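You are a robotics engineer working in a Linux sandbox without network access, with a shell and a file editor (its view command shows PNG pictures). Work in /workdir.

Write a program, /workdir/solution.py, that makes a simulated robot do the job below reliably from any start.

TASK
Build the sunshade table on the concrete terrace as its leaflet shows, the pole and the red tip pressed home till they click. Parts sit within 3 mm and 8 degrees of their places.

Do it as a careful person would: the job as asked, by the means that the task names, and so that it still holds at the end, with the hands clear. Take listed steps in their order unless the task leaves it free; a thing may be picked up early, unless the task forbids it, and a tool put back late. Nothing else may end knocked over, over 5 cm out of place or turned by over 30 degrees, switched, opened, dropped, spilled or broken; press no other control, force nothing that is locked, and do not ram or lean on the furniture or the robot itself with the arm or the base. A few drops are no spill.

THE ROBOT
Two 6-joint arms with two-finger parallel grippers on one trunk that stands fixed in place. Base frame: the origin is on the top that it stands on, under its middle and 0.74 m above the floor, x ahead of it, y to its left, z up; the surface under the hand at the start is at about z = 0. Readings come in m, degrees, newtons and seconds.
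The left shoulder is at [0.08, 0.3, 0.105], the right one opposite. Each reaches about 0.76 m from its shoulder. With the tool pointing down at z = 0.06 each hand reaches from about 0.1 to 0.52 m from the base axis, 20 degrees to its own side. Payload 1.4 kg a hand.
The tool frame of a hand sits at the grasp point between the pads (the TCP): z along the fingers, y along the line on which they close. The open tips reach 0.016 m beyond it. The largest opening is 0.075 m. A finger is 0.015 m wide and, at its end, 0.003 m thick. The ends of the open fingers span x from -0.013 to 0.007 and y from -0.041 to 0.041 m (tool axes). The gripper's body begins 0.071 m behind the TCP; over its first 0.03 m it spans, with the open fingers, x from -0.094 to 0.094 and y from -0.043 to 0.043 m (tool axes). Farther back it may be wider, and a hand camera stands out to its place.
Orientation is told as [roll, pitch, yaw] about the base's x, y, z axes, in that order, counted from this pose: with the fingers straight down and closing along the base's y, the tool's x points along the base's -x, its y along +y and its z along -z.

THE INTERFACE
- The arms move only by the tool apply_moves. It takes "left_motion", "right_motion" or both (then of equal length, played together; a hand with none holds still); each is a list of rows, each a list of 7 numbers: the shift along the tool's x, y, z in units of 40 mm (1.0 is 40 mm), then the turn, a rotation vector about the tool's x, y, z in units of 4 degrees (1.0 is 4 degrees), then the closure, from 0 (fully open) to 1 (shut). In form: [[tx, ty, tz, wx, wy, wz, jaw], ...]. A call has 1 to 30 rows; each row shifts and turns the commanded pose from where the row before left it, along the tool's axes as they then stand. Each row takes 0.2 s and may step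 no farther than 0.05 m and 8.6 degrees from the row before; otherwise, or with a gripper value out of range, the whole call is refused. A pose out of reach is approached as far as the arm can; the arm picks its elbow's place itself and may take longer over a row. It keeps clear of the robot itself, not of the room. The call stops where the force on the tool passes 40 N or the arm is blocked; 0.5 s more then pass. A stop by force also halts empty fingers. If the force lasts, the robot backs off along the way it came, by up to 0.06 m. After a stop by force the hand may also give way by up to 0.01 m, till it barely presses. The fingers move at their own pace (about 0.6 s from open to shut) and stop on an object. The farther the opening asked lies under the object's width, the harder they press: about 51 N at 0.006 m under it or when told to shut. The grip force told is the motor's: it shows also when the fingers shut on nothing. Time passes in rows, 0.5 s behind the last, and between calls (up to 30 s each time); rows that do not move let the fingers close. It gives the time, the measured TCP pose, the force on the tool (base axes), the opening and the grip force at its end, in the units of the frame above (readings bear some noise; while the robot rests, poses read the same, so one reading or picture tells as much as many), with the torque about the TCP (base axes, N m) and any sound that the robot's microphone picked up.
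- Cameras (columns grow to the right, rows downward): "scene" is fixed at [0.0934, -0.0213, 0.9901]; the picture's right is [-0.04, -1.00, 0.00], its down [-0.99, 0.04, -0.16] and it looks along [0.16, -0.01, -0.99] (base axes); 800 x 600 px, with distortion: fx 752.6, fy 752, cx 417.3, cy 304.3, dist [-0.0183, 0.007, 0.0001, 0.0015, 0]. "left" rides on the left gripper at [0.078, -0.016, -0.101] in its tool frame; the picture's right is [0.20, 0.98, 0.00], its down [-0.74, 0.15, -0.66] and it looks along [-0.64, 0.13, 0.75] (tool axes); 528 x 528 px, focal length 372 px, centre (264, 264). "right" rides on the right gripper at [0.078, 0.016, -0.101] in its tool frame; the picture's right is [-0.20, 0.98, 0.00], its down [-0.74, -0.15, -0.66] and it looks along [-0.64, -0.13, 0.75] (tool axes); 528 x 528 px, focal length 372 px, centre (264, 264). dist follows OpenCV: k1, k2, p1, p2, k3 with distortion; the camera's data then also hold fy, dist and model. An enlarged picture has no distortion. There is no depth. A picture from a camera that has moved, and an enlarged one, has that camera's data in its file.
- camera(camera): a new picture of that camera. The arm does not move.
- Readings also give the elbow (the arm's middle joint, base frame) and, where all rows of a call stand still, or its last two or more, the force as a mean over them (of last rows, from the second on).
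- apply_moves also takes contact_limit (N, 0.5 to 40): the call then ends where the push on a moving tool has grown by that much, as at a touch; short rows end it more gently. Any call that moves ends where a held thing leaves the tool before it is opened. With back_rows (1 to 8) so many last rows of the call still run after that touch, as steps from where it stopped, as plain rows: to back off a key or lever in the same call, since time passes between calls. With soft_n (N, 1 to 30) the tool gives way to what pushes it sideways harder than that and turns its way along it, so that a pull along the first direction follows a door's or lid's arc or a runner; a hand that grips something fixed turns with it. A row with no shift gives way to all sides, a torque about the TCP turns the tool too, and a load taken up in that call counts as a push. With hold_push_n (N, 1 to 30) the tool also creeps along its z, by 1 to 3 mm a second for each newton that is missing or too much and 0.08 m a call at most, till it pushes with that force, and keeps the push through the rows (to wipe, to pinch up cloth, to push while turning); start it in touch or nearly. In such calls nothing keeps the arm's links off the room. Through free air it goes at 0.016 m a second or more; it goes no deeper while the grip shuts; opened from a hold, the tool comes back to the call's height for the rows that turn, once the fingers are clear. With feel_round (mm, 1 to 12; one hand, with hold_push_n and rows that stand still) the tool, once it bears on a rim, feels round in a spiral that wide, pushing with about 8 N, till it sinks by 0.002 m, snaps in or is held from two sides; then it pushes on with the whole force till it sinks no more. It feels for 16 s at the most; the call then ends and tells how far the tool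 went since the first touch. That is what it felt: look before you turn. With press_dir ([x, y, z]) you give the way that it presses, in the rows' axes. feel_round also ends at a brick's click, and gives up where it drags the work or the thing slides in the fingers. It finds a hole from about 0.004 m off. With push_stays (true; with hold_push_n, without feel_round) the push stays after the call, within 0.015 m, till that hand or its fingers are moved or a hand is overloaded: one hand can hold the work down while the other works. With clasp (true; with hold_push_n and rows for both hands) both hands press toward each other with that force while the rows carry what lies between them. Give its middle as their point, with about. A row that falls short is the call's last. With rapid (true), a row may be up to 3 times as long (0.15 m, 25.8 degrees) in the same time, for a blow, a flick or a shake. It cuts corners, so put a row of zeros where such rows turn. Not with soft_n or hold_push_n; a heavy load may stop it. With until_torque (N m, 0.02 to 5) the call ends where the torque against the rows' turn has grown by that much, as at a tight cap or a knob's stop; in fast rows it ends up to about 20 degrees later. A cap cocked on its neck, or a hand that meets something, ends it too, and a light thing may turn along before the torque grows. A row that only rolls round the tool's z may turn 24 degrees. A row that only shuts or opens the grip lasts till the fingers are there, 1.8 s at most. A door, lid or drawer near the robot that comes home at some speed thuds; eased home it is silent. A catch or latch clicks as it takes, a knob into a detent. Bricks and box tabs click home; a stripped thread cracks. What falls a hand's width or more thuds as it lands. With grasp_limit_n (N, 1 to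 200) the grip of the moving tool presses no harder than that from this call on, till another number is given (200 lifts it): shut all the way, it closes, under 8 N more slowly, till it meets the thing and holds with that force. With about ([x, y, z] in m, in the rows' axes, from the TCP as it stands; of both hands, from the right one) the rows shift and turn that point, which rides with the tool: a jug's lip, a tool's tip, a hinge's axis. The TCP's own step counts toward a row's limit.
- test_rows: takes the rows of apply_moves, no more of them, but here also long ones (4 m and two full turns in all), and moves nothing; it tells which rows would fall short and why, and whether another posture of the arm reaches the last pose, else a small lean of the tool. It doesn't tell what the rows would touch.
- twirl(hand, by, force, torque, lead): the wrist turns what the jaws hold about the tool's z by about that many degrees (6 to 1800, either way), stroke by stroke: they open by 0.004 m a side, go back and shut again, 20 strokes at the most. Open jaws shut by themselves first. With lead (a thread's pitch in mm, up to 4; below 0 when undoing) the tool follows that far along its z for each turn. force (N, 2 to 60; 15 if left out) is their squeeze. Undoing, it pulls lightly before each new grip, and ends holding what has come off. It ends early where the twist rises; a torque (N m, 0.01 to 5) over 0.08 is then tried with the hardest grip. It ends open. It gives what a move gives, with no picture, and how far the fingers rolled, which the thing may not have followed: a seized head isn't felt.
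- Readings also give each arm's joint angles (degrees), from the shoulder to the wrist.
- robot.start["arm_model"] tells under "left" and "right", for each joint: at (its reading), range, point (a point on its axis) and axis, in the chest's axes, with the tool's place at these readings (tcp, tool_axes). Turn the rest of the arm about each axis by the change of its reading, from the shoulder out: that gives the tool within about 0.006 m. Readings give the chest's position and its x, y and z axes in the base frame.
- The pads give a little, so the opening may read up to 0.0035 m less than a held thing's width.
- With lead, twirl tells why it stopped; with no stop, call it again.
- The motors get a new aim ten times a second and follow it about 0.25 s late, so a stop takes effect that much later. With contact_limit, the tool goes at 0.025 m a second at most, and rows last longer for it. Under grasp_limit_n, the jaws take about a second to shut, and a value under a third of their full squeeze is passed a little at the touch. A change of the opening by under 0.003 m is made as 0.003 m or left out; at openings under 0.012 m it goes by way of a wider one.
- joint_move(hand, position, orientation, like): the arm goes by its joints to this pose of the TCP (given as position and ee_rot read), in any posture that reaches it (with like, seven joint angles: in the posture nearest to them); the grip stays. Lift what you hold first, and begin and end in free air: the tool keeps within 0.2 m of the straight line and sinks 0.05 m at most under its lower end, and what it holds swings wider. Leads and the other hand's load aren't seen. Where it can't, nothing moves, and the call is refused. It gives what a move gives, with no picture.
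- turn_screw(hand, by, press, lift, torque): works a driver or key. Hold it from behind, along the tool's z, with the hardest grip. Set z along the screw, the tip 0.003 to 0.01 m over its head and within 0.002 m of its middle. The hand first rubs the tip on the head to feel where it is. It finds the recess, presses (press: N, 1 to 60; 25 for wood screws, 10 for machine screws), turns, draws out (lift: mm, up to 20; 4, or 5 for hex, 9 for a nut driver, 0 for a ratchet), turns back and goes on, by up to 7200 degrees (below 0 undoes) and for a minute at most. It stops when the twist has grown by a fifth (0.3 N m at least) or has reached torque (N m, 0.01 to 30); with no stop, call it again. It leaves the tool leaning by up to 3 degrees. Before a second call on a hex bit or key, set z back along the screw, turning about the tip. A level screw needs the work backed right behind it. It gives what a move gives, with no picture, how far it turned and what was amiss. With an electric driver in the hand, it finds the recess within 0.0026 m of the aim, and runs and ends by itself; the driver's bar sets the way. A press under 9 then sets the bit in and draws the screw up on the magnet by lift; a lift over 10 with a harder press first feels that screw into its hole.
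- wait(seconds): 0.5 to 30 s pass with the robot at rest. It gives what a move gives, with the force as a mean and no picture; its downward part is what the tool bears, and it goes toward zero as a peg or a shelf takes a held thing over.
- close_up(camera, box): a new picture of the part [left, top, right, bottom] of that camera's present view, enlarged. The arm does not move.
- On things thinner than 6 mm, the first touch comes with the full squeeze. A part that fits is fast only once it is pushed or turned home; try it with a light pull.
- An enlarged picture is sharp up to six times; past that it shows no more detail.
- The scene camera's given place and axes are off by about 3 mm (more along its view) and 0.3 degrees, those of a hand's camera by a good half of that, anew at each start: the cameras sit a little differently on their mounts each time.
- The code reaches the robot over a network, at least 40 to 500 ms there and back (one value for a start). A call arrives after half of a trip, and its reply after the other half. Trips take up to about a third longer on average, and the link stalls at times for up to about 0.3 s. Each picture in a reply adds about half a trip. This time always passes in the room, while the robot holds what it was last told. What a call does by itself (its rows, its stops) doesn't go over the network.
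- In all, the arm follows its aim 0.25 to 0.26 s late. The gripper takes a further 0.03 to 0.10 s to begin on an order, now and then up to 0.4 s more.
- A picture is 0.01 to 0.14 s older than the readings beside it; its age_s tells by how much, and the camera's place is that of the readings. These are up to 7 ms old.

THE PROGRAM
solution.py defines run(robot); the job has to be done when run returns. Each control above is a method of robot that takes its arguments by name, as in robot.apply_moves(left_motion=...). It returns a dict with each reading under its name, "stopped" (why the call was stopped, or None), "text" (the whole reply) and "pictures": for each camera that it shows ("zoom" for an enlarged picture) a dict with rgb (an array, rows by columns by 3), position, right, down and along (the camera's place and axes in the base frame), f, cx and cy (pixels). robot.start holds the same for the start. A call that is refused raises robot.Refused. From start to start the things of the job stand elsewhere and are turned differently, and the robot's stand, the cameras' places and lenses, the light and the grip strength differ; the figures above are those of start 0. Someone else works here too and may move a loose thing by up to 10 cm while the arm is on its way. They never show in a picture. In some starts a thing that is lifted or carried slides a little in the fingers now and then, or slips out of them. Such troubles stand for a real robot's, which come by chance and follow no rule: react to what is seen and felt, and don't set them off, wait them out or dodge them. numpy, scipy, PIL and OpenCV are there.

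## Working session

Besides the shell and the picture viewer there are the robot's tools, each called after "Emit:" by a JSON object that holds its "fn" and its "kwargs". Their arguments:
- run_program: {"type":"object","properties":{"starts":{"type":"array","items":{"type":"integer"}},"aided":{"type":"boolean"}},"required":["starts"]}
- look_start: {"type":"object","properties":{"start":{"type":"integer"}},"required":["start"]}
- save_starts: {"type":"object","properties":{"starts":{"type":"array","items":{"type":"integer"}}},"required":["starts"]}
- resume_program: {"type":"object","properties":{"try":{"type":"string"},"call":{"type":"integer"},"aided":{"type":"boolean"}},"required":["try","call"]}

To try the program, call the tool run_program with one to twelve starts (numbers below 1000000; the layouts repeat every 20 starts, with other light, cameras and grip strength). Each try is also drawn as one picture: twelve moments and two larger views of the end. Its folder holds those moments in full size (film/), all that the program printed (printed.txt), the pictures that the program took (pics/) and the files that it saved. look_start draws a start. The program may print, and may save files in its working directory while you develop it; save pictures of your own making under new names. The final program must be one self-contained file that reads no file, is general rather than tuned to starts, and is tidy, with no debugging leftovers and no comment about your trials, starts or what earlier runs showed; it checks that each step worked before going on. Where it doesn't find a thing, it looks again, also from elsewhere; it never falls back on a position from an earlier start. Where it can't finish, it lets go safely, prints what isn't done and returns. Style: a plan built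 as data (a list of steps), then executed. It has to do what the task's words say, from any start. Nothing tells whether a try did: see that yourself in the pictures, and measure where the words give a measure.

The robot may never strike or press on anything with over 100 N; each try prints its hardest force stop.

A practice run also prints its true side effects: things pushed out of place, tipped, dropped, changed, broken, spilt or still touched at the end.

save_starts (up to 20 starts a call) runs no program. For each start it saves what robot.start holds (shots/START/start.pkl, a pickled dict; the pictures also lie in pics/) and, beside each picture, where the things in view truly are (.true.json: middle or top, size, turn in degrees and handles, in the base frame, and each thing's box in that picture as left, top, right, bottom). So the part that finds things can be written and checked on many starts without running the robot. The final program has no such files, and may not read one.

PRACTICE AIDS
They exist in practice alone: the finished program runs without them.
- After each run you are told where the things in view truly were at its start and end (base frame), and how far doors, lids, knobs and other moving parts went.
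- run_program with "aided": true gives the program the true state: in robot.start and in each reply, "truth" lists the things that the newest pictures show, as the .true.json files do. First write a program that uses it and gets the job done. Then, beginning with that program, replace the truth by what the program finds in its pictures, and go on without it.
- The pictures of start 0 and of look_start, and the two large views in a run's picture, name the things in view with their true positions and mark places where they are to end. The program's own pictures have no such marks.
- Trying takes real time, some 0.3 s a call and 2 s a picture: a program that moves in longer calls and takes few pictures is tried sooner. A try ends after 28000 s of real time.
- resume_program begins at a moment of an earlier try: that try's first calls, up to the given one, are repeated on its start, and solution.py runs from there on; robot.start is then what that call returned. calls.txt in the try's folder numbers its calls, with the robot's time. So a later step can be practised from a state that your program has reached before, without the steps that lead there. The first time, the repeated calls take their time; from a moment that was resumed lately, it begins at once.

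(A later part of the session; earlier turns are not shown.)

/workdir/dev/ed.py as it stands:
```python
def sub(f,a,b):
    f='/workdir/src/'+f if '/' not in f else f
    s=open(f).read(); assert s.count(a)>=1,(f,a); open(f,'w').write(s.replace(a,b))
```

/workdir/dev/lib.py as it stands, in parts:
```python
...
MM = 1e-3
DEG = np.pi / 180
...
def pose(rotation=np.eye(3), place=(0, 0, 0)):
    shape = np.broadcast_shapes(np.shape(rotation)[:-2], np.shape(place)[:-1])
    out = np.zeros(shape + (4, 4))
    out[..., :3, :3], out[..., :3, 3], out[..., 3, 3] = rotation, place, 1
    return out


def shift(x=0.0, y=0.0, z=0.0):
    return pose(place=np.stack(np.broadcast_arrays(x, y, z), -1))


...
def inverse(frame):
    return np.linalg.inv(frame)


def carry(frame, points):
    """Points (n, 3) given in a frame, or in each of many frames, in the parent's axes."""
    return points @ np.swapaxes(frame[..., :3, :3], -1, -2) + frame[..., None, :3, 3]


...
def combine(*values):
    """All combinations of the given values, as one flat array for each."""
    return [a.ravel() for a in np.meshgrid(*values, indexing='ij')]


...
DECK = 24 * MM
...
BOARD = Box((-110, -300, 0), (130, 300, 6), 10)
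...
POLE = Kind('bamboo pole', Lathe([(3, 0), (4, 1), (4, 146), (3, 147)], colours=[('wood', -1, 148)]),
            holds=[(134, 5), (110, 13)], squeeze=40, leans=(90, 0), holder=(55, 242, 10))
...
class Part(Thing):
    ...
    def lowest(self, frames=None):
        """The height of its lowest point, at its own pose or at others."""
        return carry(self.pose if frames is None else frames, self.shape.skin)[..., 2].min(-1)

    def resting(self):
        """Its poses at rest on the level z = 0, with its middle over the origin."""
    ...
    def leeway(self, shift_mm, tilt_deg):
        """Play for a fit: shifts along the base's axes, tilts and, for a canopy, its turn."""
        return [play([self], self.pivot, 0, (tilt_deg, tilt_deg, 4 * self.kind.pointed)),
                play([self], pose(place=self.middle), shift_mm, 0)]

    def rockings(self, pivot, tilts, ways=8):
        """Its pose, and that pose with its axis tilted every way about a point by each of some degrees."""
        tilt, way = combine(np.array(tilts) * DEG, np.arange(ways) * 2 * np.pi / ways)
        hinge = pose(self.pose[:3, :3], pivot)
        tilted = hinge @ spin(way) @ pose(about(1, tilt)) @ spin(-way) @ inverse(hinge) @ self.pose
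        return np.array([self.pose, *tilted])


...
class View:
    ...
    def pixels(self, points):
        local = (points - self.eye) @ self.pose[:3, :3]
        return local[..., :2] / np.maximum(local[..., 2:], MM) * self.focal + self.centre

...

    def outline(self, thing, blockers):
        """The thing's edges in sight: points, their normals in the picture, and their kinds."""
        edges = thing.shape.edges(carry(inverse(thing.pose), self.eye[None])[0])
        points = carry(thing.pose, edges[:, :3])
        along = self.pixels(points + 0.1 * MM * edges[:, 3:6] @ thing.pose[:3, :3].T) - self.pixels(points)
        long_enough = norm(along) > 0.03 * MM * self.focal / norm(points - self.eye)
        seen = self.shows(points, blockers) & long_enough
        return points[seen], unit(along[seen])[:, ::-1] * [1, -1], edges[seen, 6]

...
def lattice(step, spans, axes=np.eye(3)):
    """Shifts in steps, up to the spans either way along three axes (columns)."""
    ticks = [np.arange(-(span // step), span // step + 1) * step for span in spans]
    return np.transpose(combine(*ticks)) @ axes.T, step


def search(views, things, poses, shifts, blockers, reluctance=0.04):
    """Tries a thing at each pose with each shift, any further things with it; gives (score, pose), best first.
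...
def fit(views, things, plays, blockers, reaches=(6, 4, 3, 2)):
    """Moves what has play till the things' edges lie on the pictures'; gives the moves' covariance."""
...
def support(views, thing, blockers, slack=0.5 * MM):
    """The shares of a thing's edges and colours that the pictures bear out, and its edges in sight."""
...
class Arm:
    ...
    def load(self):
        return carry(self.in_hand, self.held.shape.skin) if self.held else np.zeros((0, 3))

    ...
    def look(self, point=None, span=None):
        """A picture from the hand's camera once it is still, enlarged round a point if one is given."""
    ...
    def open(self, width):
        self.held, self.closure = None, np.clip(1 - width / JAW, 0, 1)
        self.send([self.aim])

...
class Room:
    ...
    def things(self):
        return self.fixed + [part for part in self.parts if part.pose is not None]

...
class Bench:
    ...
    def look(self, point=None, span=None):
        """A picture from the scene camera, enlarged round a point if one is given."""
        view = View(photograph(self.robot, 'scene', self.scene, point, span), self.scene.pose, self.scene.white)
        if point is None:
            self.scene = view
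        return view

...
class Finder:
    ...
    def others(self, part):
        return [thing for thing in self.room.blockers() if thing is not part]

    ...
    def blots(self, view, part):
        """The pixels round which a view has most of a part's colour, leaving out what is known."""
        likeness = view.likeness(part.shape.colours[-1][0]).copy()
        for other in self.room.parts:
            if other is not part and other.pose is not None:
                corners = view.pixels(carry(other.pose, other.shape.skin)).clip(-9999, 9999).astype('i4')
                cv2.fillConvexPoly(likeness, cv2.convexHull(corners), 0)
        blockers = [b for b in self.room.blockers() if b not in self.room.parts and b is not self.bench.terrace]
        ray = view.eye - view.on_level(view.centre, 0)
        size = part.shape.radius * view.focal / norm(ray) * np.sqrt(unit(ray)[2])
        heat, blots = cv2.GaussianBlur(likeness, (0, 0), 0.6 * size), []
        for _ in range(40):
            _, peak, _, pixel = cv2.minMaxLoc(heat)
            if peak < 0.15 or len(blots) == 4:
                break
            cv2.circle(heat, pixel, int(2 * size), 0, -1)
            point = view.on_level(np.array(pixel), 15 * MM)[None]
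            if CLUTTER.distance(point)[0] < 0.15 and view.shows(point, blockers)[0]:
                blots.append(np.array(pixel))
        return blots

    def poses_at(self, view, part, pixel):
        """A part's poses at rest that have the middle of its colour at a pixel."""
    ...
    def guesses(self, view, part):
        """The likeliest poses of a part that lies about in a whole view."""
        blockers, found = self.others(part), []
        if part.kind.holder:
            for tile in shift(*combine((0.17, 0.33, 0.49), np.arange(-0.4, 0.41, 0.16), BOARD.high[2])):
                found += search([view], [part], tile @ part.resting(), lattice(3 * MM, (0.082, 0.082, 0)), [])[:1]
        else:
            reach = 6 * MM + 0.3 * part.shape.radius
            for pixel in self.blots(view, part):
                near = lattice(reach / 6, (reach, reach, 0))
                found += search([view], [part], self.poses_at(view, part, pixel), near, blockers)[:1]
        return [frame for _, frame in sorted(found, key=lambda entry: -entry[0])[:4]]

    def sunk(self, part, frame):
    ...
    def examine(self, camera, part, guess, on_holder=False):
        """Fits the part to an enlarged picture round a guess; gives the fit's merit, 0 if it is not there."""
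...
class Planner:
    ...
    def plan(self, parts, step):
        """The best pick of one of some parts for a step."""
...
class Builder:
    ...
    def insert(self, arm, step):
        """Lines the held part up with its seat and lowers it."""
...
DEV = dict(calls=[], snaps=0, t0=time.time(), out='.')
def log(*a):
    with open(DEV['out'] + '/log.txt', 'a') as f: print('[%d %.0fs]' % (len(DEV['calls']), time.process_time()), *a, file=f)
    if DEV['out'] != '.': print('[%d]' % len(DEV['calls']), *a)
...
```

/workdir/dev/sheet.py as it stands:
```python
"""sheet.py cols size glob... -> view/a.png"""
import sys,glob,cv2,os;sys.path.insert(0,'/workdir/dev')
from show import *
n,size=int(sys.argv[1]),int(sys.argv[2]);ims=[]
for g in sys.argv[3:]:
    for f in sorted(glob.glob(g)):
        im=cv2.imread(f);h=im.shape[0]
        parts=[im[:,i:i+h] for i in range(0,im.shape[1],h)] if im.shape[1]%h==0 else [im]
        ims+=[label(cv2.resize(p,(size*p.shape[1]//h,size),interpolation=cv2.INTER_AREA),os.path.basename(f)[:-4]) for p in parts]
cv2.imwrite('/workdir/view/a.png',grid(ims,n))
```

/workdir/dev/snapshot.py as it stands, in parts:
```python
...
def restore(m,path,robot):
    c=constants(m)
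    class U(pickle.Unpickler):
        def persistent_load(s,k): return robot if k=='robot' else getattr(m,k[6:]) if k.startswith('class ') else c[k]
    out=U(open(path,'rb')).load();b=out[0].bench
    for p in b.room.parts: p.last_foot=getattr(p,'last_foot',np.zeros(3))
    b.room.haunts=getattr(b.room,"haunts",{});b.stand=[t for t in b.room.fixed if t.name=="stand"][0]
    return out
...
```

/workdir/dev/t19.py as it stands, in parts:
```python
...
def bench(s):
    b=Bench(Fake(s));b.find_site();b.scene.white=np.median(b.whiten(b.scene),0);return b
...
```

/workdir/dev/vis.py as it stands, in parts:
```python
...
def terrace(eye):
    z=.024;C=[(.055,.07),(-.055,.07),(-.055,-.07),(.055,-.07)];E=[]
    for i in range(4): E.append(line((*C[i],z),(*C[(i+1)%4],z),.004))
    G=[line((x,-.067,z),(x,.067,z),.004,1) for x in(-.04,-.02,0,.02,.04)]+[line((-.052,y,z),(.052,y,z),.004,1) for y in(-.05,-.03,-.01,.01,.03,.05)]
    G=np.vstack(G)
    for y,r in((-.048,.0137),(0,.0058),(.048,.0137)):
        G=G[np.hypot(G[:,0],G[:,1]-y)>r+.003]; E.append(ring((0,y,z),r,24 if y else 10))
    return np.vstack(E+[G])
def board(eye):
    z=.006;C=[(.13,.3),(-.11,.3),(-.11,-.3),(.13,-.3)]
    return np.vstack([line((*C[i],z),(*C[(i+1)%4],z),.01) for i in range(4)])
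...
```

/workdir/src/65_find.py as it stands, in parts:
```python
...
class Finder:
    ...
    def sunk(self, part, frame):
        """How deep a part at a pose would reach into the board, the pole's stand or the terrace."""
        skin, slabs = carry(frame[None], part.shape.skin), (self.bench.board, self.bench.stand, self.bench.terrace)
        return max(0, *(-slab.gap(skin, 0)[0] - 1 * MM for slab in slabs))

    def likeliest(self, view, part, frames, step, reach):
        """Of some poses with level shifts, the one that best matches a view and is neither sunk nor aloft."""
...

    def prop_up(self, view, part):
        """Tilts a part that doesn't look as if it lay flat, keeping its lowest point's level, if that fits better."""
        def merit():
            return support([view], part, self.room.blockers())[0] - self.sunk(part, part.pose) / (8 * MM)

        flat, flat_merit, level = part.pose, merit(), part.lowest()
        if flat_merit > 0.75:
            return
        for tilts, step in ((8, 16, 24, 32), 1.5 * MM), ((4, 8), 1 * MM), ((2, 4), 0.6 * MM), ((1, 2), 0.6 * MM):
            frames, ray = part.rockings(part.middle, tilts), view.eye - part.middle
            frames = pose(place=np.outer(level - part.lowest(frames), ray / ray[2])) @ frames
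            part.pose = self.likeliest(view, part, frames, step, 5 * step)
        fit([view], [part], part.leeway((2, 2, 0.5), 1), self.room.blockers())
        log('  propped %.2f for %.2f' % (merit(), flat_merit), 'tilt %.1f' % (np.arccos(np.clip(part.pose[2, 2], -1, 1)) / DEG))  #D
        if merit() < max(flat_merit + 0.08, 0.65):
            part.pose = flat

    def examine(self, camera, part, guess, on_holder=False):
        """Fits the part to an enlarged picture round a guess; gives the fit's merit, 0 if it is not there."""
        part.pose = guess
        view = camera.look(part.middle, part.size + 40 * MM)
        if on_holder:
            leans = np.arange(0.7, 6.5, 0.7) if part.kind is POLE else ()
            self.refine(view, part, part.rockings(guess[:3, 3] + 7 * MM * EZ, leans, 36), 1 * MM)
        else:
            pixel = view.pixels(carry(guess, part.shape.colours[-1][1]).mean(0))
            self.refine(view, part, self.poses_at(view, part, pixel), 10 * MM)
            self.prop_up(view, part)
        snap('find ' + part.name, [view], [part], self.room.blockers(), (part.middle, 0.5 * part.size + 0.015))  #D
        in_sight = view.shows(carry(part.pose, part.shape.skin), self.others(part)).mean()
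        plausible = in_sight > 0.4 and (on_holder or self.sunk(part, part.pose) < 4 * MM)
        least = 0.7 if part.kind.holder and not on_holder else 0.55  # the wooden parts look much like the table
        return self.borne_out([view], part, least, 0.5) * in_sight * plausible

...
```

```bash
cd /workdir && cat src/20_shapes.py && cat src/60_setup.py
```

```text
# ---------------------------------------------------------------- shapes
# An edge is a row: point, direction, and 1 for a thin dark line or 0 for a step in colour.

def segment(a, b, spacing, thin=0):
    a, b = np.asarray(a, float), np.asarray(b, float)
    n = max(2, int(norm(b - a) / spacing))
    along = (np.arange(n)[:, None] + 0.5) / n
    return np.c_[a + along * (b - a), np.tile(unit(b - a), (n, 1)), np.full(n, thin)]


def loop(corners, spacing, thin=0):
    return np.vstack([segment(a, b, spacing, thin) for a, b in zip(corners, np.roll(corners, -1, 0))])


def circle(radius, z, y=0.0, spacing=2.5 * MM):
    n = int(np.clip(2 * np.pi * radius / spacing, 8, 48))
    c, s = np.cos(np.arange(n) * 2 * np.pi / n), np.sin(np.arange(n) * 2 * np.pi / n)
    return np.c_[radius * c, y + radius * s, np.full(n, z), -s, c, np.zeros((n, 2))]


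class Box:
    """A block between two corners (mm); its upper rim and any marks show as edges."""

    colours = ()

    def __init__(self, low, high, spacing=4, marks=()):
        self.low, self.high = np.array(low) * MM, np.array(high) * MM
        (x0, y0, _), (x1, y1, z) = self.low, self.high
        rim = loop([(x0, y0, z), (x1, y0, z), (x1, y1, z), (x0, y1, z)], spacing * MM)
        self.fixed_edges = np.vstack([rim, *marks])
        self.skin = np.transpose(combine(*zip(self.low, self.high)))

    def distance(self, points):
        out = np.maximum(self.low - points, points - self.high)
        return norm(np.maximum(out, 0)) + np.minimum(out.max(-1), 0)

    def inside(self, points, depth):
        return np.maximum(self.low - points, points - self.high).max(-1) < -depth

    def edges(self, eye):
        return self.fixed_edges


class Lathe:
    """A round thing on its z axis; its profile and the rings that show are (radius, height) in mm.

    colours are (name, from, to) bands of height.  With star, it has that polygon as its lowest rim.
    """

    def __init__(self, profile, rings=(), colours=(), star=None):
        self.profile = np.array(profile) * MM
        self.radius, self.height = self.profile.max(0)
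        self.low = np.array([-self.radius, -self.radius, 0])
        self.high = np.array([self.radius, self.radius, self.height])
        self.border = np.vstack([(0, 0), self.profile, (0, self.height)])
        self.sides = list(zip(self.profile[:-1], self.profile[1:]))
        self.rings = np.vstack([circle(*ring, spacing=1.5 * MM) for ring in np.array(rings or profile) * MM])
        self.bores = 2 * norm(self.rings[:, :2]) < self.width(self.rings[:, 2]) - 2 * MM
        self.star = np.zeros((0, 7))
        if star is not None:
            self.star, self.sides = loop(np.array(star) * MM, 3 * MM), self.sides[-1:]
        spacing = max(3 * MM, self.radius / 6)
        nodes = np.vstack([segment((*a, 0), (*b, 0), spacing)[:, :2]
                           for a, b in zip(self.border[:-1], self.border[1:])])
        self.skin = np.vstack([circle(r, z, spacing=spacing)[:, :3] for r, z in nodes])
        self.colours = [(name, self.skin[(self.skin[:, 2] >= a * MM) & (self.skin[:, 2] <= b * MM)])
                        for name, a, b in colours]

    def width(self, z):
        return 2 * np.interp(z, self.profile[:, 1], self.profile[:, 0], left=-1, right=-1)

    def distance(self, points):
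        r, z = np.hypot(points[..., 0], points[..., 1]), points[..., 2]
        nearest = np.inf
        for (r0, z0), (dr, dz) in zip(self.border, np.diff(self.border, axis=0)):
            t = np.clip(((r - r0) * dr + (z - z0) * dz) / (dr * dr + dz * dz), 0, 1)
            nearest = np.minimum(nearest, np.hypot(r - r0 - t * dr, z - z0 - t * dz))
        return np.where(2 * r < self.width(z), -nearest, nearest)

    def inside(self, points, depth):
        return self.distance(points) < -depth

    def edges(self, eye):
        edge_on = abs(eye[2] - self.rings[:, 2]) < 0.25 * norm(eye[:2])
        out = [self.star, self.rings[~(edge_on & (self.bores | (self.rings[:, :2] @ eye[:2] < 0)))]]
        for (r0, z0), (r1, z1) in self.sides:
            if z1 - z0 < 2 * MM:
                continue
            ratio = (r0 + (r1 - r0) * (eye[2] - z0) / (z1 - z0)) / (norm(eye[:2]) + 1e-9)
            for sign in (-1, 1) if abs(ratio) < 1 else ():
                way = about(2, heading(eye) + sign * np.arccos(ratio))[:, 0]
                out.append(segment(r0 * way + z0 * EZ, r1 * way + z1 * EZ, 1.5 * MM))
        return np.vstack(out)


class Thing:
    """A shape at a pose in the base frame."""

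    def __init__(self, name, shape, frame=None):
        self.name, self.shape, self.pose = name, shape, frame

    @property
    def middle(self):
        return carry(self.pose, (self.shape.low + self.shape.high)[None] / 2)[0]

    def gap(self, centres, radii, weights=1, limit=60 * MM):
        """The least weighted clearance, up to a limit, of each set of balls from this thing."""
        local = carry(inverse(self.pose), centres)
        gaps = np.maximum(self.shape.low - local, local - self.shape.high).max(-1) - radii
        near = gaps < limit
        gaps[near] = self.shape.distance(local[near]) - np.broadcast_to(radii, near.shape)[near]
        return np.minimum((gaps * weights).min(-1), limit)

    def hides(self, eye, points):
        local = carry(inverse(self.pose), np.vstack([eye, points]))
        rays = local[1:] - local[0] + 1e-12
        ends = (np.array([self.shape.low, self.shape.high])[:, None] - local[0]) / rays
        first, last = np.maximum(ends.min(0).max(1), 0), np.minimum(ends.max(0).min(1), 1)
        hit = first < last
        along = first[hit, None] + (last - first)[hit, None] * np.linspace(0.02, 0.98, 20)
        hit[hit] = self.shape.inside(local[0] + along[..., None] * rays[hit, None], 0.15 * MM).any(1)
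        return hit


class Balls:
    """Balls (rows of centre and radius) that stand for an arm."""

    def __init__(self, balls):
        self.centres, self.radii = balls[:, :3], balls[:, 3]

    def hides(self, eye, points):
        to, rays = self.centres - eye, points - eye
        along = np.clip(rays @ to.T / (rays ** 2).sum(1)[:, None], 0, 1)
        miss = norm(along[..., None] * rays[:, None] - to)
        return (miss < self.radii + 0.8 * MM)[:, norm(to) > self.radii + 8 * MM].any(1)


# ---------------------------------------------------------------- getting ready

class Bench:
    """The robot at its work place: finds the site, and calibrates cameras and arms on the terrace."""

    def __init__(self, robot):
        self.robot = robot
        self.arms = [Arm(robot, hand) for hand in HANDS]
        self.room = Room(self.arms)
        self.terrace, self.board, self.stand = Thing('terrace', TERRACE), Thing('board', BOARD), Thing('stand', STAND)
        self.leaflet = Thing('leaflet', LEAFLET_ROOM)
        picture = robot.start['pictures']['scene']
        self.scene = View(picture, camera_reading(picture))
        self.rests = {}
        self.room.parts = [Part(step.kind) for step in PLAN]

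    def look(self, point=None, span=None):
        """A picture from the scene camera, enlarged round a point if one is given."""
        view = View(photograph(self.robot, 'scene', self.scene, point, span), self.scene.pose, self.scene.white)
        if point is None:
            self.scene = view
        return view

    def find_site(self):
        """Finds board, terrace and leaflet in the last scene picture; tells whether it shows them."""
        view, pair = self.scene, [self.terrace, self.board]
        bodies = [arm.body() for arm in self.arms]
        rough = search([view], pair, shift(0.3) @ spin(np.arange(-75, 76, 3) * DEG),
                       lattice(6 * MM, (0.18, 0.24, 0)), [])[0][1]
        self.terrace.pose = self.board.pose = search([view], pair, rough @ spin(np.arange(-2, 3) * DEG),
                                                     lattice(1.5 * MM, (8 * MM, 8 * MM, 0)), bodies)[0][1]
        fit([view], pair, [play(pair, self.board.pose, (10, 10, 0), (0, 0, 3)), play([view], view.pose, 4, 0.3)],
            pair + bodies)
        site = self.stand.pose = self.board.pose
        leaning = site @ shift(0.175) @ spin(np.arange(-8, 9) * DEG) @ pose(about(1, -LEAFLET_SLOPE))
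        self.leaflet.pose = search([view], [Thing('leaflet', LEAFLET)], leaning,
                                   lattice(3 * MM, (0.04, 0.16, 0), site[:3, :3]), bodies)[0][1]
        self.room.fixed = [self.terrace, self.board, self.stand, self.leaflet, Thing('table', TABLE, np.eye(4)),
                           Thing('poolside', POOLSIDE, site), Thing('other leaflet', OTHER_LEAFLET, site)]
        self.room.fixed += [Thing('peg', PEG, site @ shift(*np.array(at) * MM)) for at in PEGS]
        self.room.bounds = [Thing('boom', BOOM, np.eye(4)), Thing('wall', WALL, site)]
        self.room.bounds += [Thing('foot', ARM_FOOT, pose(place=arm.chain.foot * [1, 0.9, 0])) for arm in self.arms]
        self.room.bounds.append(Thing('clutter', CLUTTER, np.eye(4)))
        self.room.haunts = {part: Thing('pole', POLE_ROOM, self.held_by_board(POLE))
                            for part in self.room.parts if part.kind is POLE}
        return support([view], self.board, pair + bodies)[0] > 0.5

    def choose_rests(self):
        """Three postures for each arm: each hides little of the table, least of all what those before hide."""
        spots = np.transpose(combine(np.arange(0.12, 0.6, 0.03), np.arange(-0.42, 0.43, 0.03), 0.02))
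        spots = np.vstack([spots, *(carry(self.held_by_board(k), k.shape.skin[::25]) for k in (POLE, TABLE_TOP))])
        spots = spots[self.scene.shows(spots, [])]
        for arm in self.arms:
            side = np.sign(arm.chain.foot[1])
            choices = side * np.arange(0, 141, 10), (-42, -20, 5, 30), (55, 80, 105, 125), (30, 80), 0, 0
            q = np.transpose(combine(*choices)) * DEG
            q = q[arm.chain.usable(q) & (self.room.gap(arm, q, partner=[]) > 35 * MM)]
            wrists = arm.frames(q)[3][:, :3, 3]
            bother = 1.5 * abs(side * q[:, 0] - 40 * DEG) + 4 * norm(wrists - arm.chain.foot - 0.2 * EZ)
            hidden = np.array([arm.body(angles).hides(self.scene.eye, spots) for angles in q])
            weight, self.rests[arm] = np.exp(-norm(spots - self.terrace.middle) / 0.3), []
            for _ in range(3):
                best = np.argmin(hidden @ weight + bother)
                self.rests[arm].append(q[best])
                weight = weight * np.where(hidden[best], 8, 0.8)

    def rest(self, *arms, choice=0, margin=18 * MM):
        for arm in arms or self.arms:
            self.room.travel(arm, self.rests[arm][choice], margin)

    def whiten(self, view):
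        """The colour cast of a view's camera, from the board."""
        spots = np.transpose(combine(np.arange(-100, 121, 20) * MM, np.arange(-290, 291, 20) * MM, 6 * MM))
        spots = carry(self.board.pose, spots)
        x, y = view.pixels(spots[view.shows(spots, self.room.blockers())]).astype(int).T
        return view.rgb[y, x] / BOARD_COLOUR

    def calibrate(self, arm):
        """Looks at the terrace from many sides and fits the arm's errors to what it sees; tells whether it could."""
        pair, tried, casts = [self.terrace, self.board], [], []
        before, arm.sightings = self.terrace.pose, []
        for count in range(16):
            known = len(arm.sightings)
            margin = (22 if known > 1 else 45 - count) * MM
            q, cameras = self.room.outlooks(arm, self.terrace.middle, (0.2, 0.4) if known > 1 else (0.27, 0.33), margin)
            steep = unit(cameras[:, :3, 3] - self.terrace.middle)[:, 2]
            q, steep = q[steep > 0.5], steep[steep > 0.5]
            if not len(q):
                continue
            if known:
                merit = norm((q[:, None] - np.array(tried)) * [1.5, 1, 1, 1, 1, 0.7]).min(1)
            else:
                merit = steep - norm(q[:, 4:]) + self.room.random.normal(0, 0.1 * count, len(q))
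            tried.append(q[merit.argmax()])
            try:
                self.room.travel(arm, tried[-1], margin)
            except Trouble:
                continue
            view, blockers = arm.look(), self.room.blockers()
            span = (40, 20, 15)[known] * MM if known < 3 else 10 * MM
            swings = self.terrace.pose @ spin(np.arange(-6, 7, 2) * DEG * (1 if known < 2 else 0.3))
            shifts = lattice(span / 14, (span, span, span / 5), view.pose[:3, :3])
            view.pose = self.terrace.pose @ inverse(search([view], pair, swings, shifts, blockers)[0][1]) @ view.pose
            fit([view], [self.terrace], [play([view], self.terrace.pose, 10, 3)], blockers, (6, 4, 3))
            covariance = fit([view], pair, [play([view], self.terrace.pose, 10, 3)], blockers, (5, 3, 2, 2))
            edges, _, seen = support([view], self.terrace, blockers)
            off = inverse(self.terrace.pose) @ arm.tool @ arm.mount @ inverse(view.pose) @ self.terrace.pose  #D
            log('cal', arm.hand, arm.q / DEG, 'edges %.2f %d' % (edges, seen), 'pred', off[:3, 3] / MM, turn_of(off[:3, :3]) / DEG)  #D
            if edges > 0.65 and seen > 150:
                arm.calibrate(view.pose, self.terrace.pose, covariance)
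                casts.append(self.whiten(view))
            else:  #D
                snap('cal', [view], pair, blockers)  #D
            if len(arm.sightings) == 9:
                break
        self.rest(arm)
        self.follow_terrace()
        if len(arm.sightings) < 5 or norm((self.terrace.pose - before)[:2, 3]) > 2 * MM:
            return False
        arm.white = np.median(np.vstack(casts), 0)
        log('errors', arm.errors[:3] / MM, arm.errors[3:12] / DEG, arm.errors[12:15] / MM, arm.errors[15:18] / DEG, arm.errors[18], arm.white)  #D
        return True

    def set_up(self):
        """Finds the site, first roughly and then with the arms out of the way, and calibrates the arms."""
        self.look()
        self.find_site()
        self.choose_rests()
        self.rest(margin=40 * MM)
        self.look()
        if not self.find_site():
            raise Trouble('the terrace is not to be seen')
        self.scene.white = np.median(self.whiten(self.scene), 0)
        snap('site', [self.scene], [self.terrace, self.board, Thing('l', LEAFLET, self.leaflet.pose)], self.room.blockers())  #D
        for choice in range(3):
            self.rest(choice=choice, margin=40 * MM)
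            if self.follow_terrace():
                break
        self.board.pose = self.terrace.pose
        self.rest(margin=40 * MM)
        for arm in self.arms:
            if not any(self.calibrate(arm) for _ in range(3)):
                raise Trouble('the %s camera does not make out the terrace' % arm.hand)
        self.room.bounds = [bound for bound in self.room.bounds if bound.shape is not CLUTTER]

    def prepare(self):
        """Lifts the hands off the table and sets up, in up to three goes."""
        for arm in self.arms:
            arm.send(arm.straight(shift(z=65 * MM) @ arm.aim @ pose(about(1, -15 * DEG))))
        for _ in range(2):
            with suppress(Trouble):
                return self.set_up()
        self.set_up()

    def held_by_board(self, kind):
        return self.board.pose @ shift(*np.array(kind.holder) * MM)

    def built(self):
        return [part for part in self.room.parts if part.seat is not None]

    def ground(self, point):
        """The height of the surface under a point."""
        for slab in self.terrace, self.board:
            x, y, _ = carry(inverse(slab.pose), point[None])[0]
            if slab.shape.low[0] < x < slab.shape.high[0] and slab.shape.low[1] < y < slab.shape.high[1]:
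                return slab.shape.high[2]
        return 0.0

    def follow_terrace(self):
        """Finds the terrace anew, with all that is built on it: where it was, or round there in the whole picture."""
        terrace, before = self.terrace, self.terrace.pose
        blockers = [b for b in self.room.blockers() if b is not terrace]
        if self.scene.shows(carry(before, terrace.shape.fixed_edges[:, :3]), blockers).mean() < 0.3:
            return False
        for wide in False, True:
            if wide:
                terrace.pose = search([self.look()], [terrace], before @ spin(np.arange(-40, 41, 2) * DEG),
                                      lattice(3 * MM, (0.12, 0.12, 0)), blockers)[0][1]
            view = self.look(terrace.middle, 0.19)
            terrace.pose = search([view], [terrace], terrace.pose @ spin(np.arange(-3, 4) * DEG),
                                  lattice(1 * MM, (8 * MM, 8 * MM, 0)), blockers)[0][1]
            fit([view], [terrace], [play([terrace], terrace.pose, (3, 3, 0), (0, 0, 2))], blockers)
            edges, _, seen = support([view], terrace, blockers)
            log('terrace', (inverse(before) @ terrace.pose)[:3, 3] / MM, '%.1f deg %.2f %d' % (heading((inverse(before) @ terrace.pose)[:, 0]) / DEG, edges, seen))  #D
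            if edges > 0.5 and seen > 60:
                for part in self.built():
                    part.pose = terrace.pose @ part.seat
                return True
            snap('terrace', [view], [terrace], blockers)  #D
        terrace.pose = before
        return False
```

```bash
cd /workdir && ls runs/027_start69/pics | sed -n '/^49[0-9]/,$p' | grep png | head -80 | tr '\n' ' '; cat runs/027_start69/printed.txt; ls runs/028_start69/state | tr '\n' ' '; python3 dev/sheet.py 4 400 runs/027_start69/pics/54[3-9]_*.png runs/027_start69/pics/55[0-9]_*.png
```

```text
table top onto the pole: the round table top is nowhere to be seen
table top onto the pole: the round table top is nowhere to be seen
table top onto the pole: the round table top is nowhere to be seen
table top onto the pole: the round table top is nowhere to be seen
table top onto the pole: the round table top is nowhere to be seen
table top onto the pole: the round table top is nowhere to be seen
table top onto the pole: the round table top is nowhere to be seen
table top onto the pole: the round table top is nowhere to be seen
Not done: table top onto the pole; long sleeve onto the pole; large canopy onto the pole; small canopy onto the pole; red tip onto the pole
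0069_attempt.pkl 0083_before_grip.pkl 0093_in_fingers.pkl 0094_insert.pkl 0096_in_fingers.pkl 0096_line_up.pkl 0117_measure.pkl 0129_measure.pkl 0131_attempt.pkl 0140_before_grip.pkl 0151_in_fingers.pkl 0153_in_fingers.pkl 0182_before_grip.pkl 0193_in_fingers.pkl 0195_insert.pkl 0198_in_fingers.pkl 0198_line_up.pkl 0219_measure.pkl 0233_measure.pkl 0235_attempt.pkl 0242_before_grip.pkl 0255_in_fingers.pkl 0256_insert.pkl 0258_in_fingers.pkl 0258_line_up.pkl 0284_measure.pkl 0303_attempt.pkl 0313_before_grip.pkl 0329_in_fingers.pkl 0330_insert.pkl 0332_in_fingers.pkl 0332_line_up.pkl 0347_measure.pkl 0381_measure.pkl 0383_attempt.pkl 0390_before_grip.pkl 0404_attempt.pkl 0412_before_grip.pkl 0430_in_fingers.pkl 0433_insert.pkl 0435_in_fingers.pkl 0435_line_up.pkl 0456_measure.pkl 0474_measure.pkl 0475_attempt.pkl 0483_before_grip.pkl 0496_in_fingers.pkl 0497_insert.pkl 0499_in_fingers.pkl 0499_line_up.pkl 0513_measure.pkl 
```

View /workdir/view/a.png

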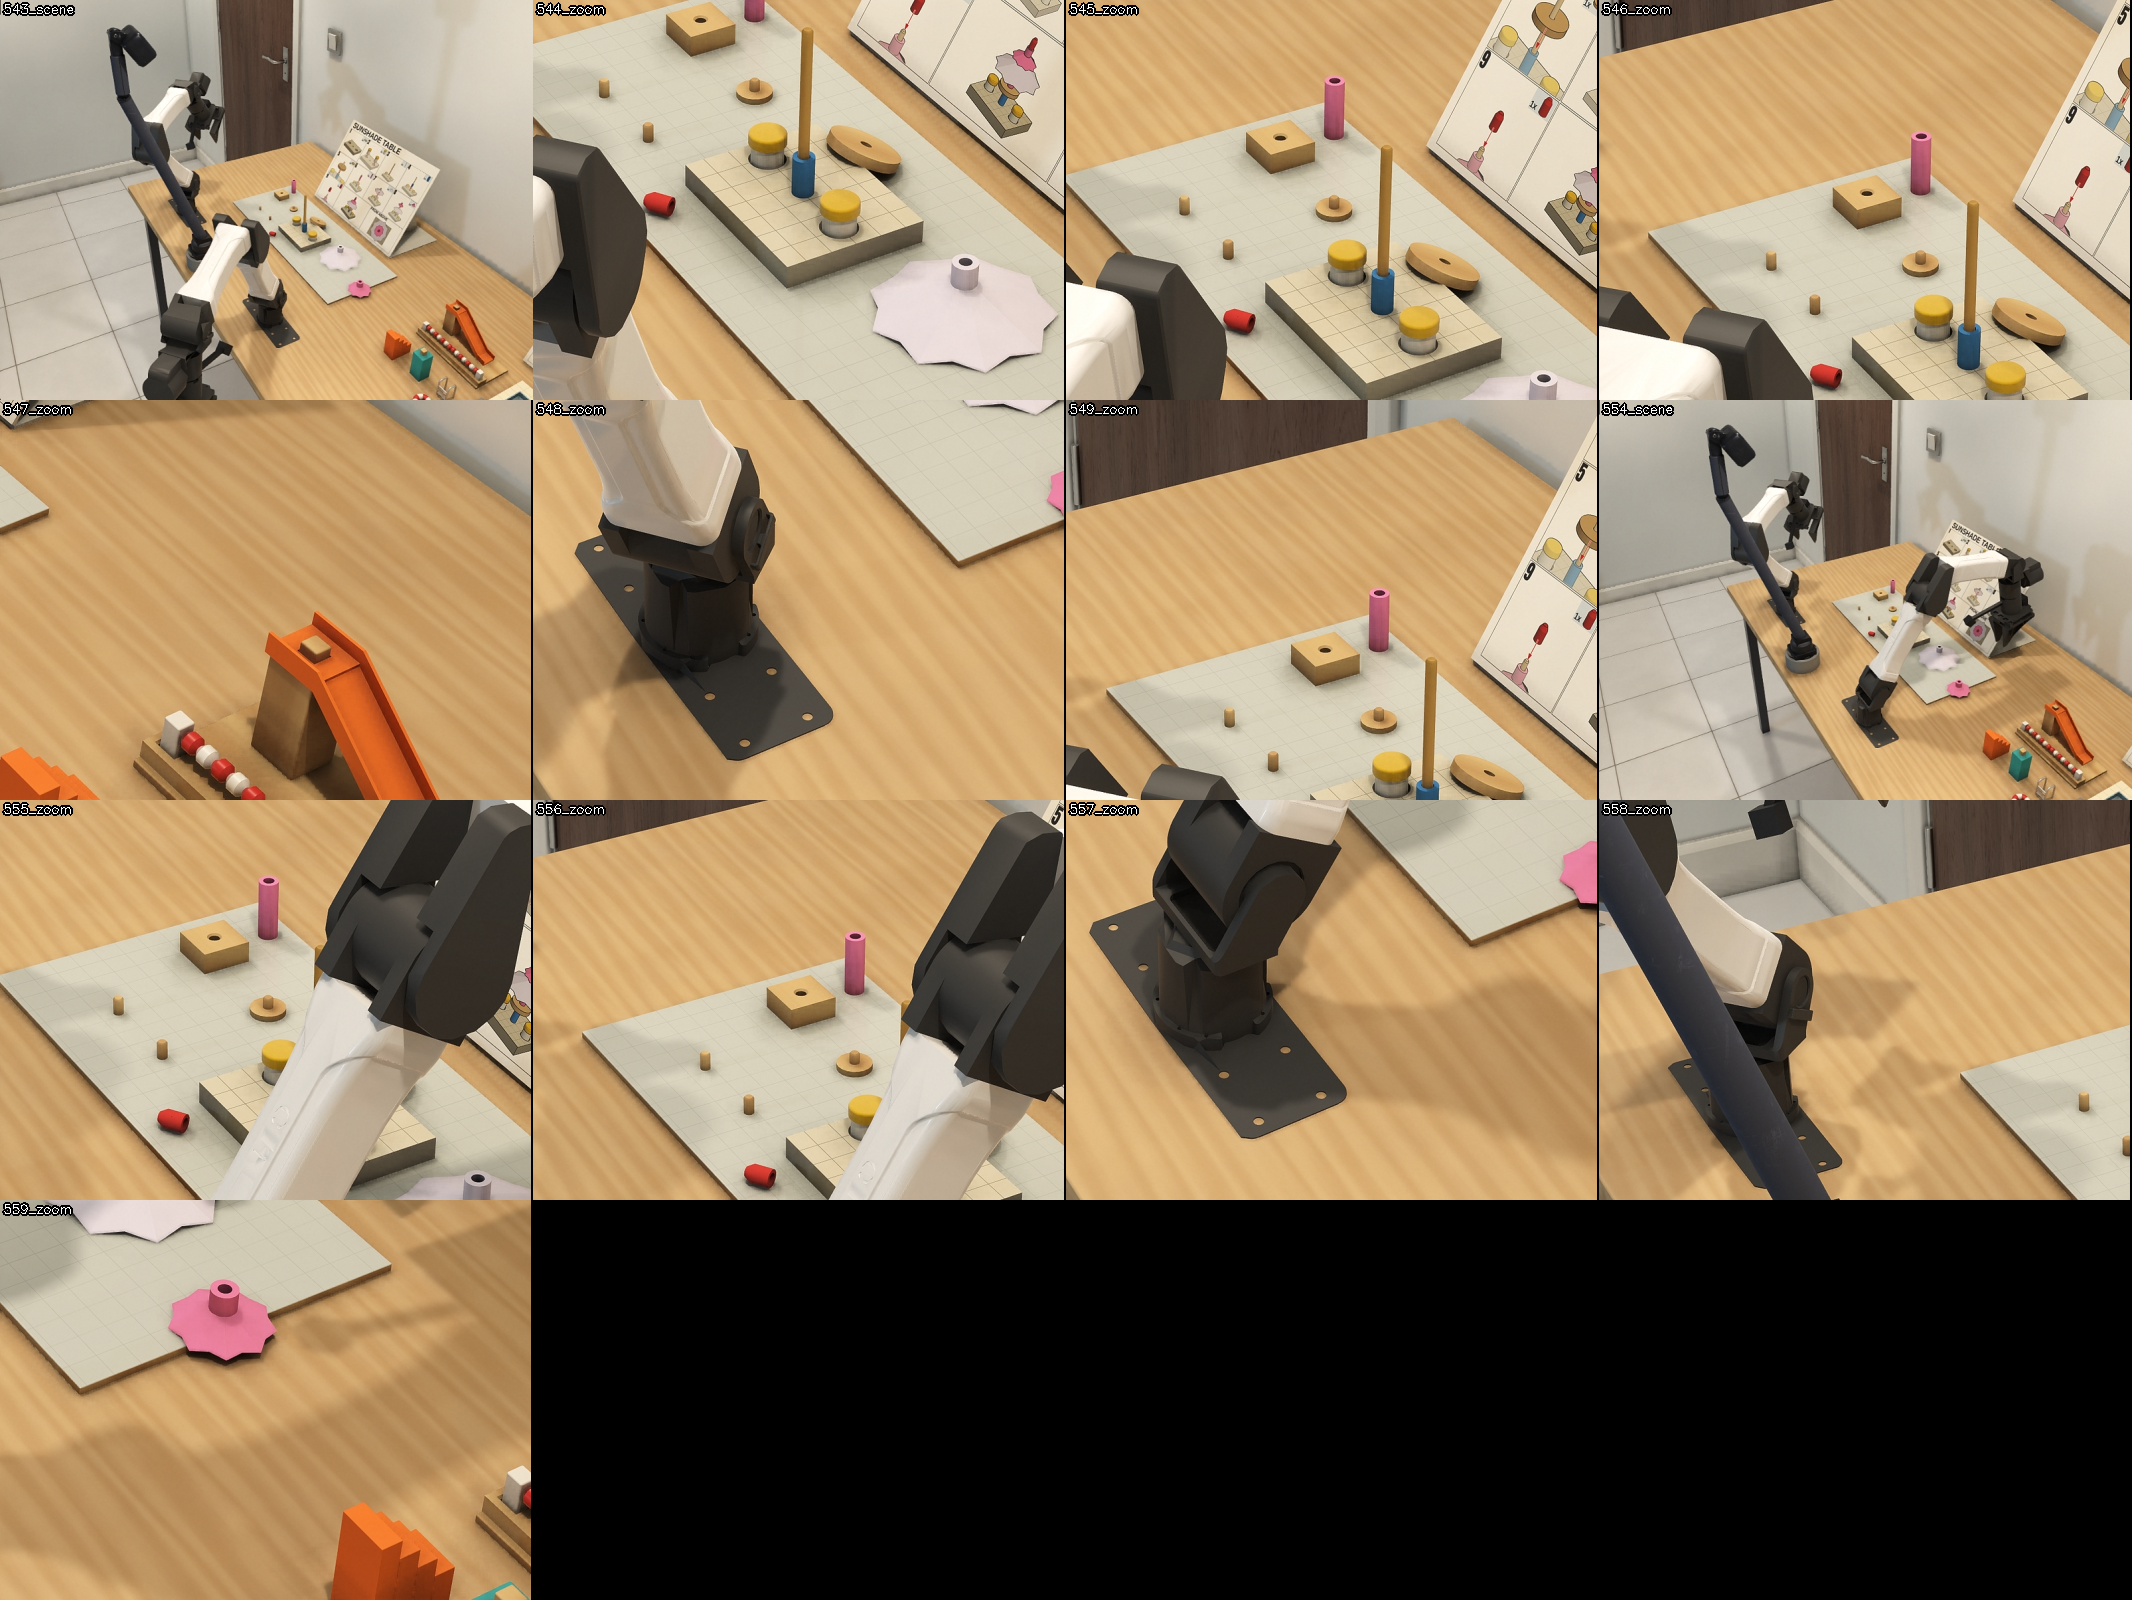

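```bash
cd /workdir && cp -r src src_027 && python3 - <<'E'
import sys;sys.path.insert(0,'dev')
from ed import sub
sub('src/65_find.py','''        likeness = view.likeness(part.shape.colours[-1][0]).copy()
        for other in self.room.parts:
            if other is not part and other.pose is not None:
                corners = view.pixels(carry(other.pose, other.shape.skin)).clip(-9999, 9999).astype('i4')
                cv2.fillConvexPoly(likeness, cv2.convexHull(corners), 0)
''','''        colour = part.shape.colours[-1][0]
        known = [thing for thing in self.room.things() if thing is not part and thing in self.room.parts]
        likeness = view.likeness(colour) * ~view.covered(known)
        if colour == 'wood':
            likeness *= view.covered([self.bench.board]) & ~view.covered([self.bench.stand])
''')
sub('src/30_vision.py','''    def outline(self, thing, blockers):''','''    def covered(self, things):
        """For each pixel, whether it lies within the hull of one of some things."""
        mask = np.zeros(self.rgb.shape[:2], 'u1')
        for thing in things:
            corners = self.pixels(carry(thing.pose, thing.shape.skin)).clip(-9999, 9999).astype('i4')
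            cv2.fillConvexPoly(mask, cv2.convexHull(corners), 1)
        return mask > 0

    def outline(self, thing, blockers):''')
sub('src/65_find.py','''        """The likeliest poses of a part that lies about in a whole view."""
        blockers, found = self.others(part), []
        if part.kind.holder:
            for tile in shift(*combine((0.17, 0.33, 0.49), np.arange(-0.4, 0.41, 0.16), BOARD.high[2])):
                found += search([view], [part], tile @ part.resting(), lattice(3 * MM, (0.082, 0.082, 0)), [])[:1]
        else:
            reach = 6 * MM + 0.3 * part.shape.radius
            for pixel in self.blots(view, part):
                near = lattice(reach / 6, (reach, reach, 0))
                found += search([view], [part], self.poses_at(view, part, pixel), near, blockers)[:1]
        return [frame for _, frame in sorted(found, key=lambda entry: -entry[0])[:4]]
''','''        """The likeliest poses of a part that lies about in a whole view: by colour, and if it is wooden by outline."""
        reach = 6 * MM + 0.3 * part.shape.radius
        near, far = lattice(reach / 6, (reach, reach, 0)), lattice(3 * MM, (0.082, 0.082, 0))
        tiles = shift(*combine((0.17, 0.33, 0.49), np.arange(-0.4, 0.41, 0.16), BOARD.high[2]))
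        by_colour = [search([view], [part], self.poses_at(view, part, pixel), near, self.others(part))[0]
                     for pixel in self.blots(view, part) if part.kind is not POLE]
        by_outline = [search([view], [part], tile @ part.resting(), far, [])[0] for tile in tiles if part.kind.holder]
        return [frame for found in (by_colour, by_outline) for _, frame in sorted(found, key=lambda e: -e[0])[:4]]
''')
E
cat > dev/t44.py <<'E'
"""finding the leaning table top"""
import sys,json;sys.path.insert(0,'dev')
import lib,snapshot
from lib import *
DEV['out']='view'
def pic(k):
    f='runs/027_start69/pics/'+k
    p=json.load(open(f+'.json'));p['rgb']=cv2.imread(f+'.png')[...,::-1].copy();return p
class R:
    start=pickle.load(open('runs/028_start69/rec.pkl','rb'))
    def close_up(s,**k): return {'pictures':{'zoom':pic(s.z)}}
    def camera(s,**k): return {'pictures':{'scene':pic('543_scene')}}
r=R()
b,(step,)=snapshot.restore(lib,'runs/028_start69/state/0383_attempt.pkl',r)
for a in b.room.arms: a.q=b.bench.rests[a][0]
part=b.room.parts[4];part.pose=None
v=b.bench.look()
print(b.finder.blots(v,part))
G=b.finder.guesses(v,part)
for g in G: print((inverse(b.bench.terrace.pose)@g)[:3,3]/MM)
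for z in '544_zoom','545_zoom','546_zoom':
    r.z=z;DEV['calls'][:]=[0]*int(z[:3])
    print(b.finder.examine(b.bench,part,G[0]),(inverse(b.bench.terrace.pose)@part.pose)[:3,2:]*[100,1000],part.lowest()/MM)
pk=b.planner.plan([part],step);print(pk.arm.hand,pk.cost,b.planner.care)
E
rm -rf view/snap; python3 build.py lib && python3 dev/t44.py && python3 dev/sheet.py 3 420 view/snap/*find*
```

```text
lib 2272 lines
[array([476, 333]), array([441, 313]), array([493, 455]), array([510, 450])]
[69.  28.2  6. ]
[ 58.1 136.    6. ]
[-114.3 -308.8    6. ]
[ -64.1 -314.6   -0. ]
[ 58.5 244.8   6. ]
[ 183.8 -437.     6. ]
[-211.5 -287.8    6. ]
[110.4 322.9   6. ]
[544]   propped 0.98 for 0.33 tilt 26.7
[544]   support round table top 0.98 0.96 95
0.9772055746021637 [[45.  52.9]
 [ 0.4  6.1]
 [89.3 35.2]] 23.728726165925007
[545]   propped 0.49 for 0.26 tilt 39.0
[545]   support round table top 0.26 0.50 91
0.0 [[ -2.1  51.4]
 [  1.3   3.6]
 [100.   24. ]] 23.3804516059632
[546]   propped 0.49 for 0.31 tilt 36.8
[546]   support round table top 0.31 0.51 102
0.0 [[  1.   52. ]
 [ -0.7   4.8]
 [100.   24.1]] 23.79228948556795
[546] plan round table top right 6.7
right 6.693156624127074 1
```

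```bash
cd /workdir && python3 - <<'E'
import sys;sys.path.insert(0,'dev')
from ed import sub
s=open('src/65_find.py').read()
a=s.index('    def prop_up');b=s.index('    def examine')
s=s[:a]+'''    def prop_up(self, view, part):
        """Tilts a part that doesn't look as if it lay flat, if that fits better; its low end may be on the board."""
        def merit():
            return support([view], part, self.room.blockers())[0] - self.sunk(part, part.pose) / (8 * MM)

        flat, flat_merit = part.pose, merit()
        fits = [(max(flat_merit + 0.08, 0.65), flat)]
        levels = [part.lowest()] + [BOARD.high[2]] * int(part.lowest() > DECK / 2)
        for level in levels if flat_merit < 0.75 else ():
            part.pose = flat
            for tilts, step in ((8, 16, 24, 32), 1.5), ((4, 8), 1), ((2, 4), 0.6), ((1, 2), 0.6):
                frames, ray = part.rockings(part.middle, tilts), view.eye - part.middle
                frames = pose(place=np.outer(level - part.lowest(frames), ray / ray[2])) @ frames
                part.pose = self.likeliest(view, part, frames, step * MM, 5 * step * MM)
            fit([view], [part], part.leeway((2, 2, 0.5), 1), self.room.blockers())
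            log('  propped %.2f for %.2f' % (merit(), flat_merit), 'tilt %.1f level %.0f' % (np.arccos(np.clip(part.pose[2, 2], -1, 1)) / DEG, level / MM))  #D
            fits.append((merit() - level / (150 * MM) * (len(levels) > 1), part.pose))
        part.pose = max(fits, key=lambda entry: entry[0])[1]

'''+s[b:]
open('src/65_find.py','w').write(s)
E
rm -rf view/snap; python3 build.py lib && python3 dev/t44.py && python3 dev/sheet.py 3 420 view/snap/*find*
```

```text
lib 2274 lines
[array([476, 333]), array([441, 313]), array([493, 455]), array([510, 450])]
[69.  28.2  6. ]
[ 58.1 136.    6. ]
[-114.3 -308.8    6. ]
[ -64.1 -314.6   -0. ]
[ 58.5 244.8   6. ]
[ 183.8 -437.     6. ]
[-211.5 -287.8    6. ]
[110.4 322.9   6. ]
[544]   propped 0.98 for 0.33 tilt 26.7 level 23
[544]   propped 0.96 for 0.33 tilt 26.4 level 6
[544]   support round table top 0.96 0.99 95
0.9634534391842446 [[44.5 67.9]
 [ 0.3 28. ]
 [89.5 17.5]] 6.17830691427329
[545]   propped 0.49 for 0.26 tilt 39.0 level 23
[545]   propped 0.63 for 0.26 tilt 36.0 level 6
[545]   support round table top 0.26 0.50 91
0.0 [[ -2.1  51.4]
 [  1.3   3.6]
 [100.   24. ]] 23.3804516059632
[546]   propped 0.49 for 0.31 tilt 36.8 level 24
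[546]   propped 0.64 for 0.31 tilt 30.2 level 6
[546]   support round table top 0.31 0.51 102
0.0 [[  1.   52. ]
 [ -0.7   4.8]
 [100.   24.1]] 23.79228948556795
[546] plan round table top right 6.7
right 6.693156624127074 1
```

View /workdir/view/a.png

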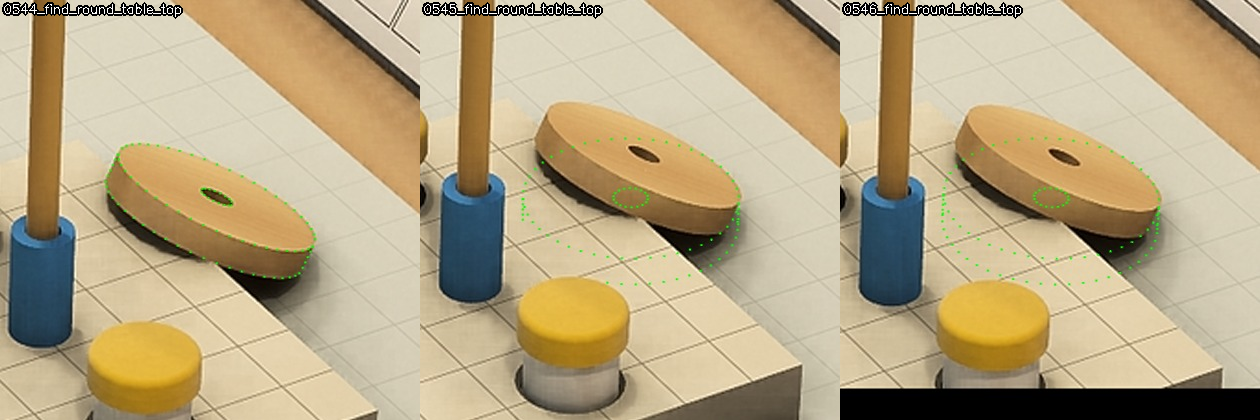

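```bash
cd /workdir && python3 - <<'E'
import sys;sys.path.insert(0,'dev')
from ed import sub
sub('src/65_find.py','''            for tilts, step in ((8, 16, 24, 32), 1.5), ((4, 8), 1), ((2, 4), 0.6), ((1, 2), 0.6):''','''            for tilts, step in ((8, 16, 24, 32), 1.8), ((4, 8), 1), ((2, 4), 0.6), ((1, 2), 0.6):''')
sub('src/65_find.py','''step * MM, 5 * step * MM)''','''step * MM, 5 * step ** 2 * MM + 1 * MM)''')
E
rm -rf view/snap; python3 build.py lib && time python3 dev/t44.py
```

```text
lib 2274 lines
[array([476, 333]), array([441, 313]), array([493, 455]), array([510, 450])]
[69.  28.2  6. ]
[ 58.1 136.    6. ]
[-114.3 -308.8    6. ]
[ -64.1 -314.6   -0. ]
[ 58.5 244.8   6. ]
[ 183.8 -437.     6. ]
[-211.5 -287.8    6. ]
[110.4 322.9   6. ]
[544]   propped 0.98 for 0.33 tilt 26.7 level 23
[544]   propped 0.96 for 0.33 tilt 26.4 level 6
[544]   support round table top 0.96 0.99 95
0.9634534391842446 [[44.5 67.9]
 [ 0.3 28. ]
 [89.5 17.5]] 6.16599311857647
[545]   propped 0.99 for 0.26 tilt 26.7 level 23
[545]   propped 0.96 for 0.26 tilt 26.4 level 6
[545]   support round table top 0.96 0.99 94
0.9598239115942119 [[44.4 68.3]
 [ 0.2 28.5]
 [89.6 17.1]] 5.792546351614854
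[546]   propped 0.94 for 0.31 tilt 26.7 level 24
[546]   propped 0.99 for 0.31 tilt 26.5 level 6
[546]   support round table top 0.99 0.99 95
0.9861197661242269 [[44.6 67.8]
 [ 0.2 27.8]
 [89.5 17.7]] 6.309444197549543
[546] plan round table top left 3.1
left 3.0999627512376007 1
real	0m8.600s
user	0m8.641s
sys	0m0.184s
```

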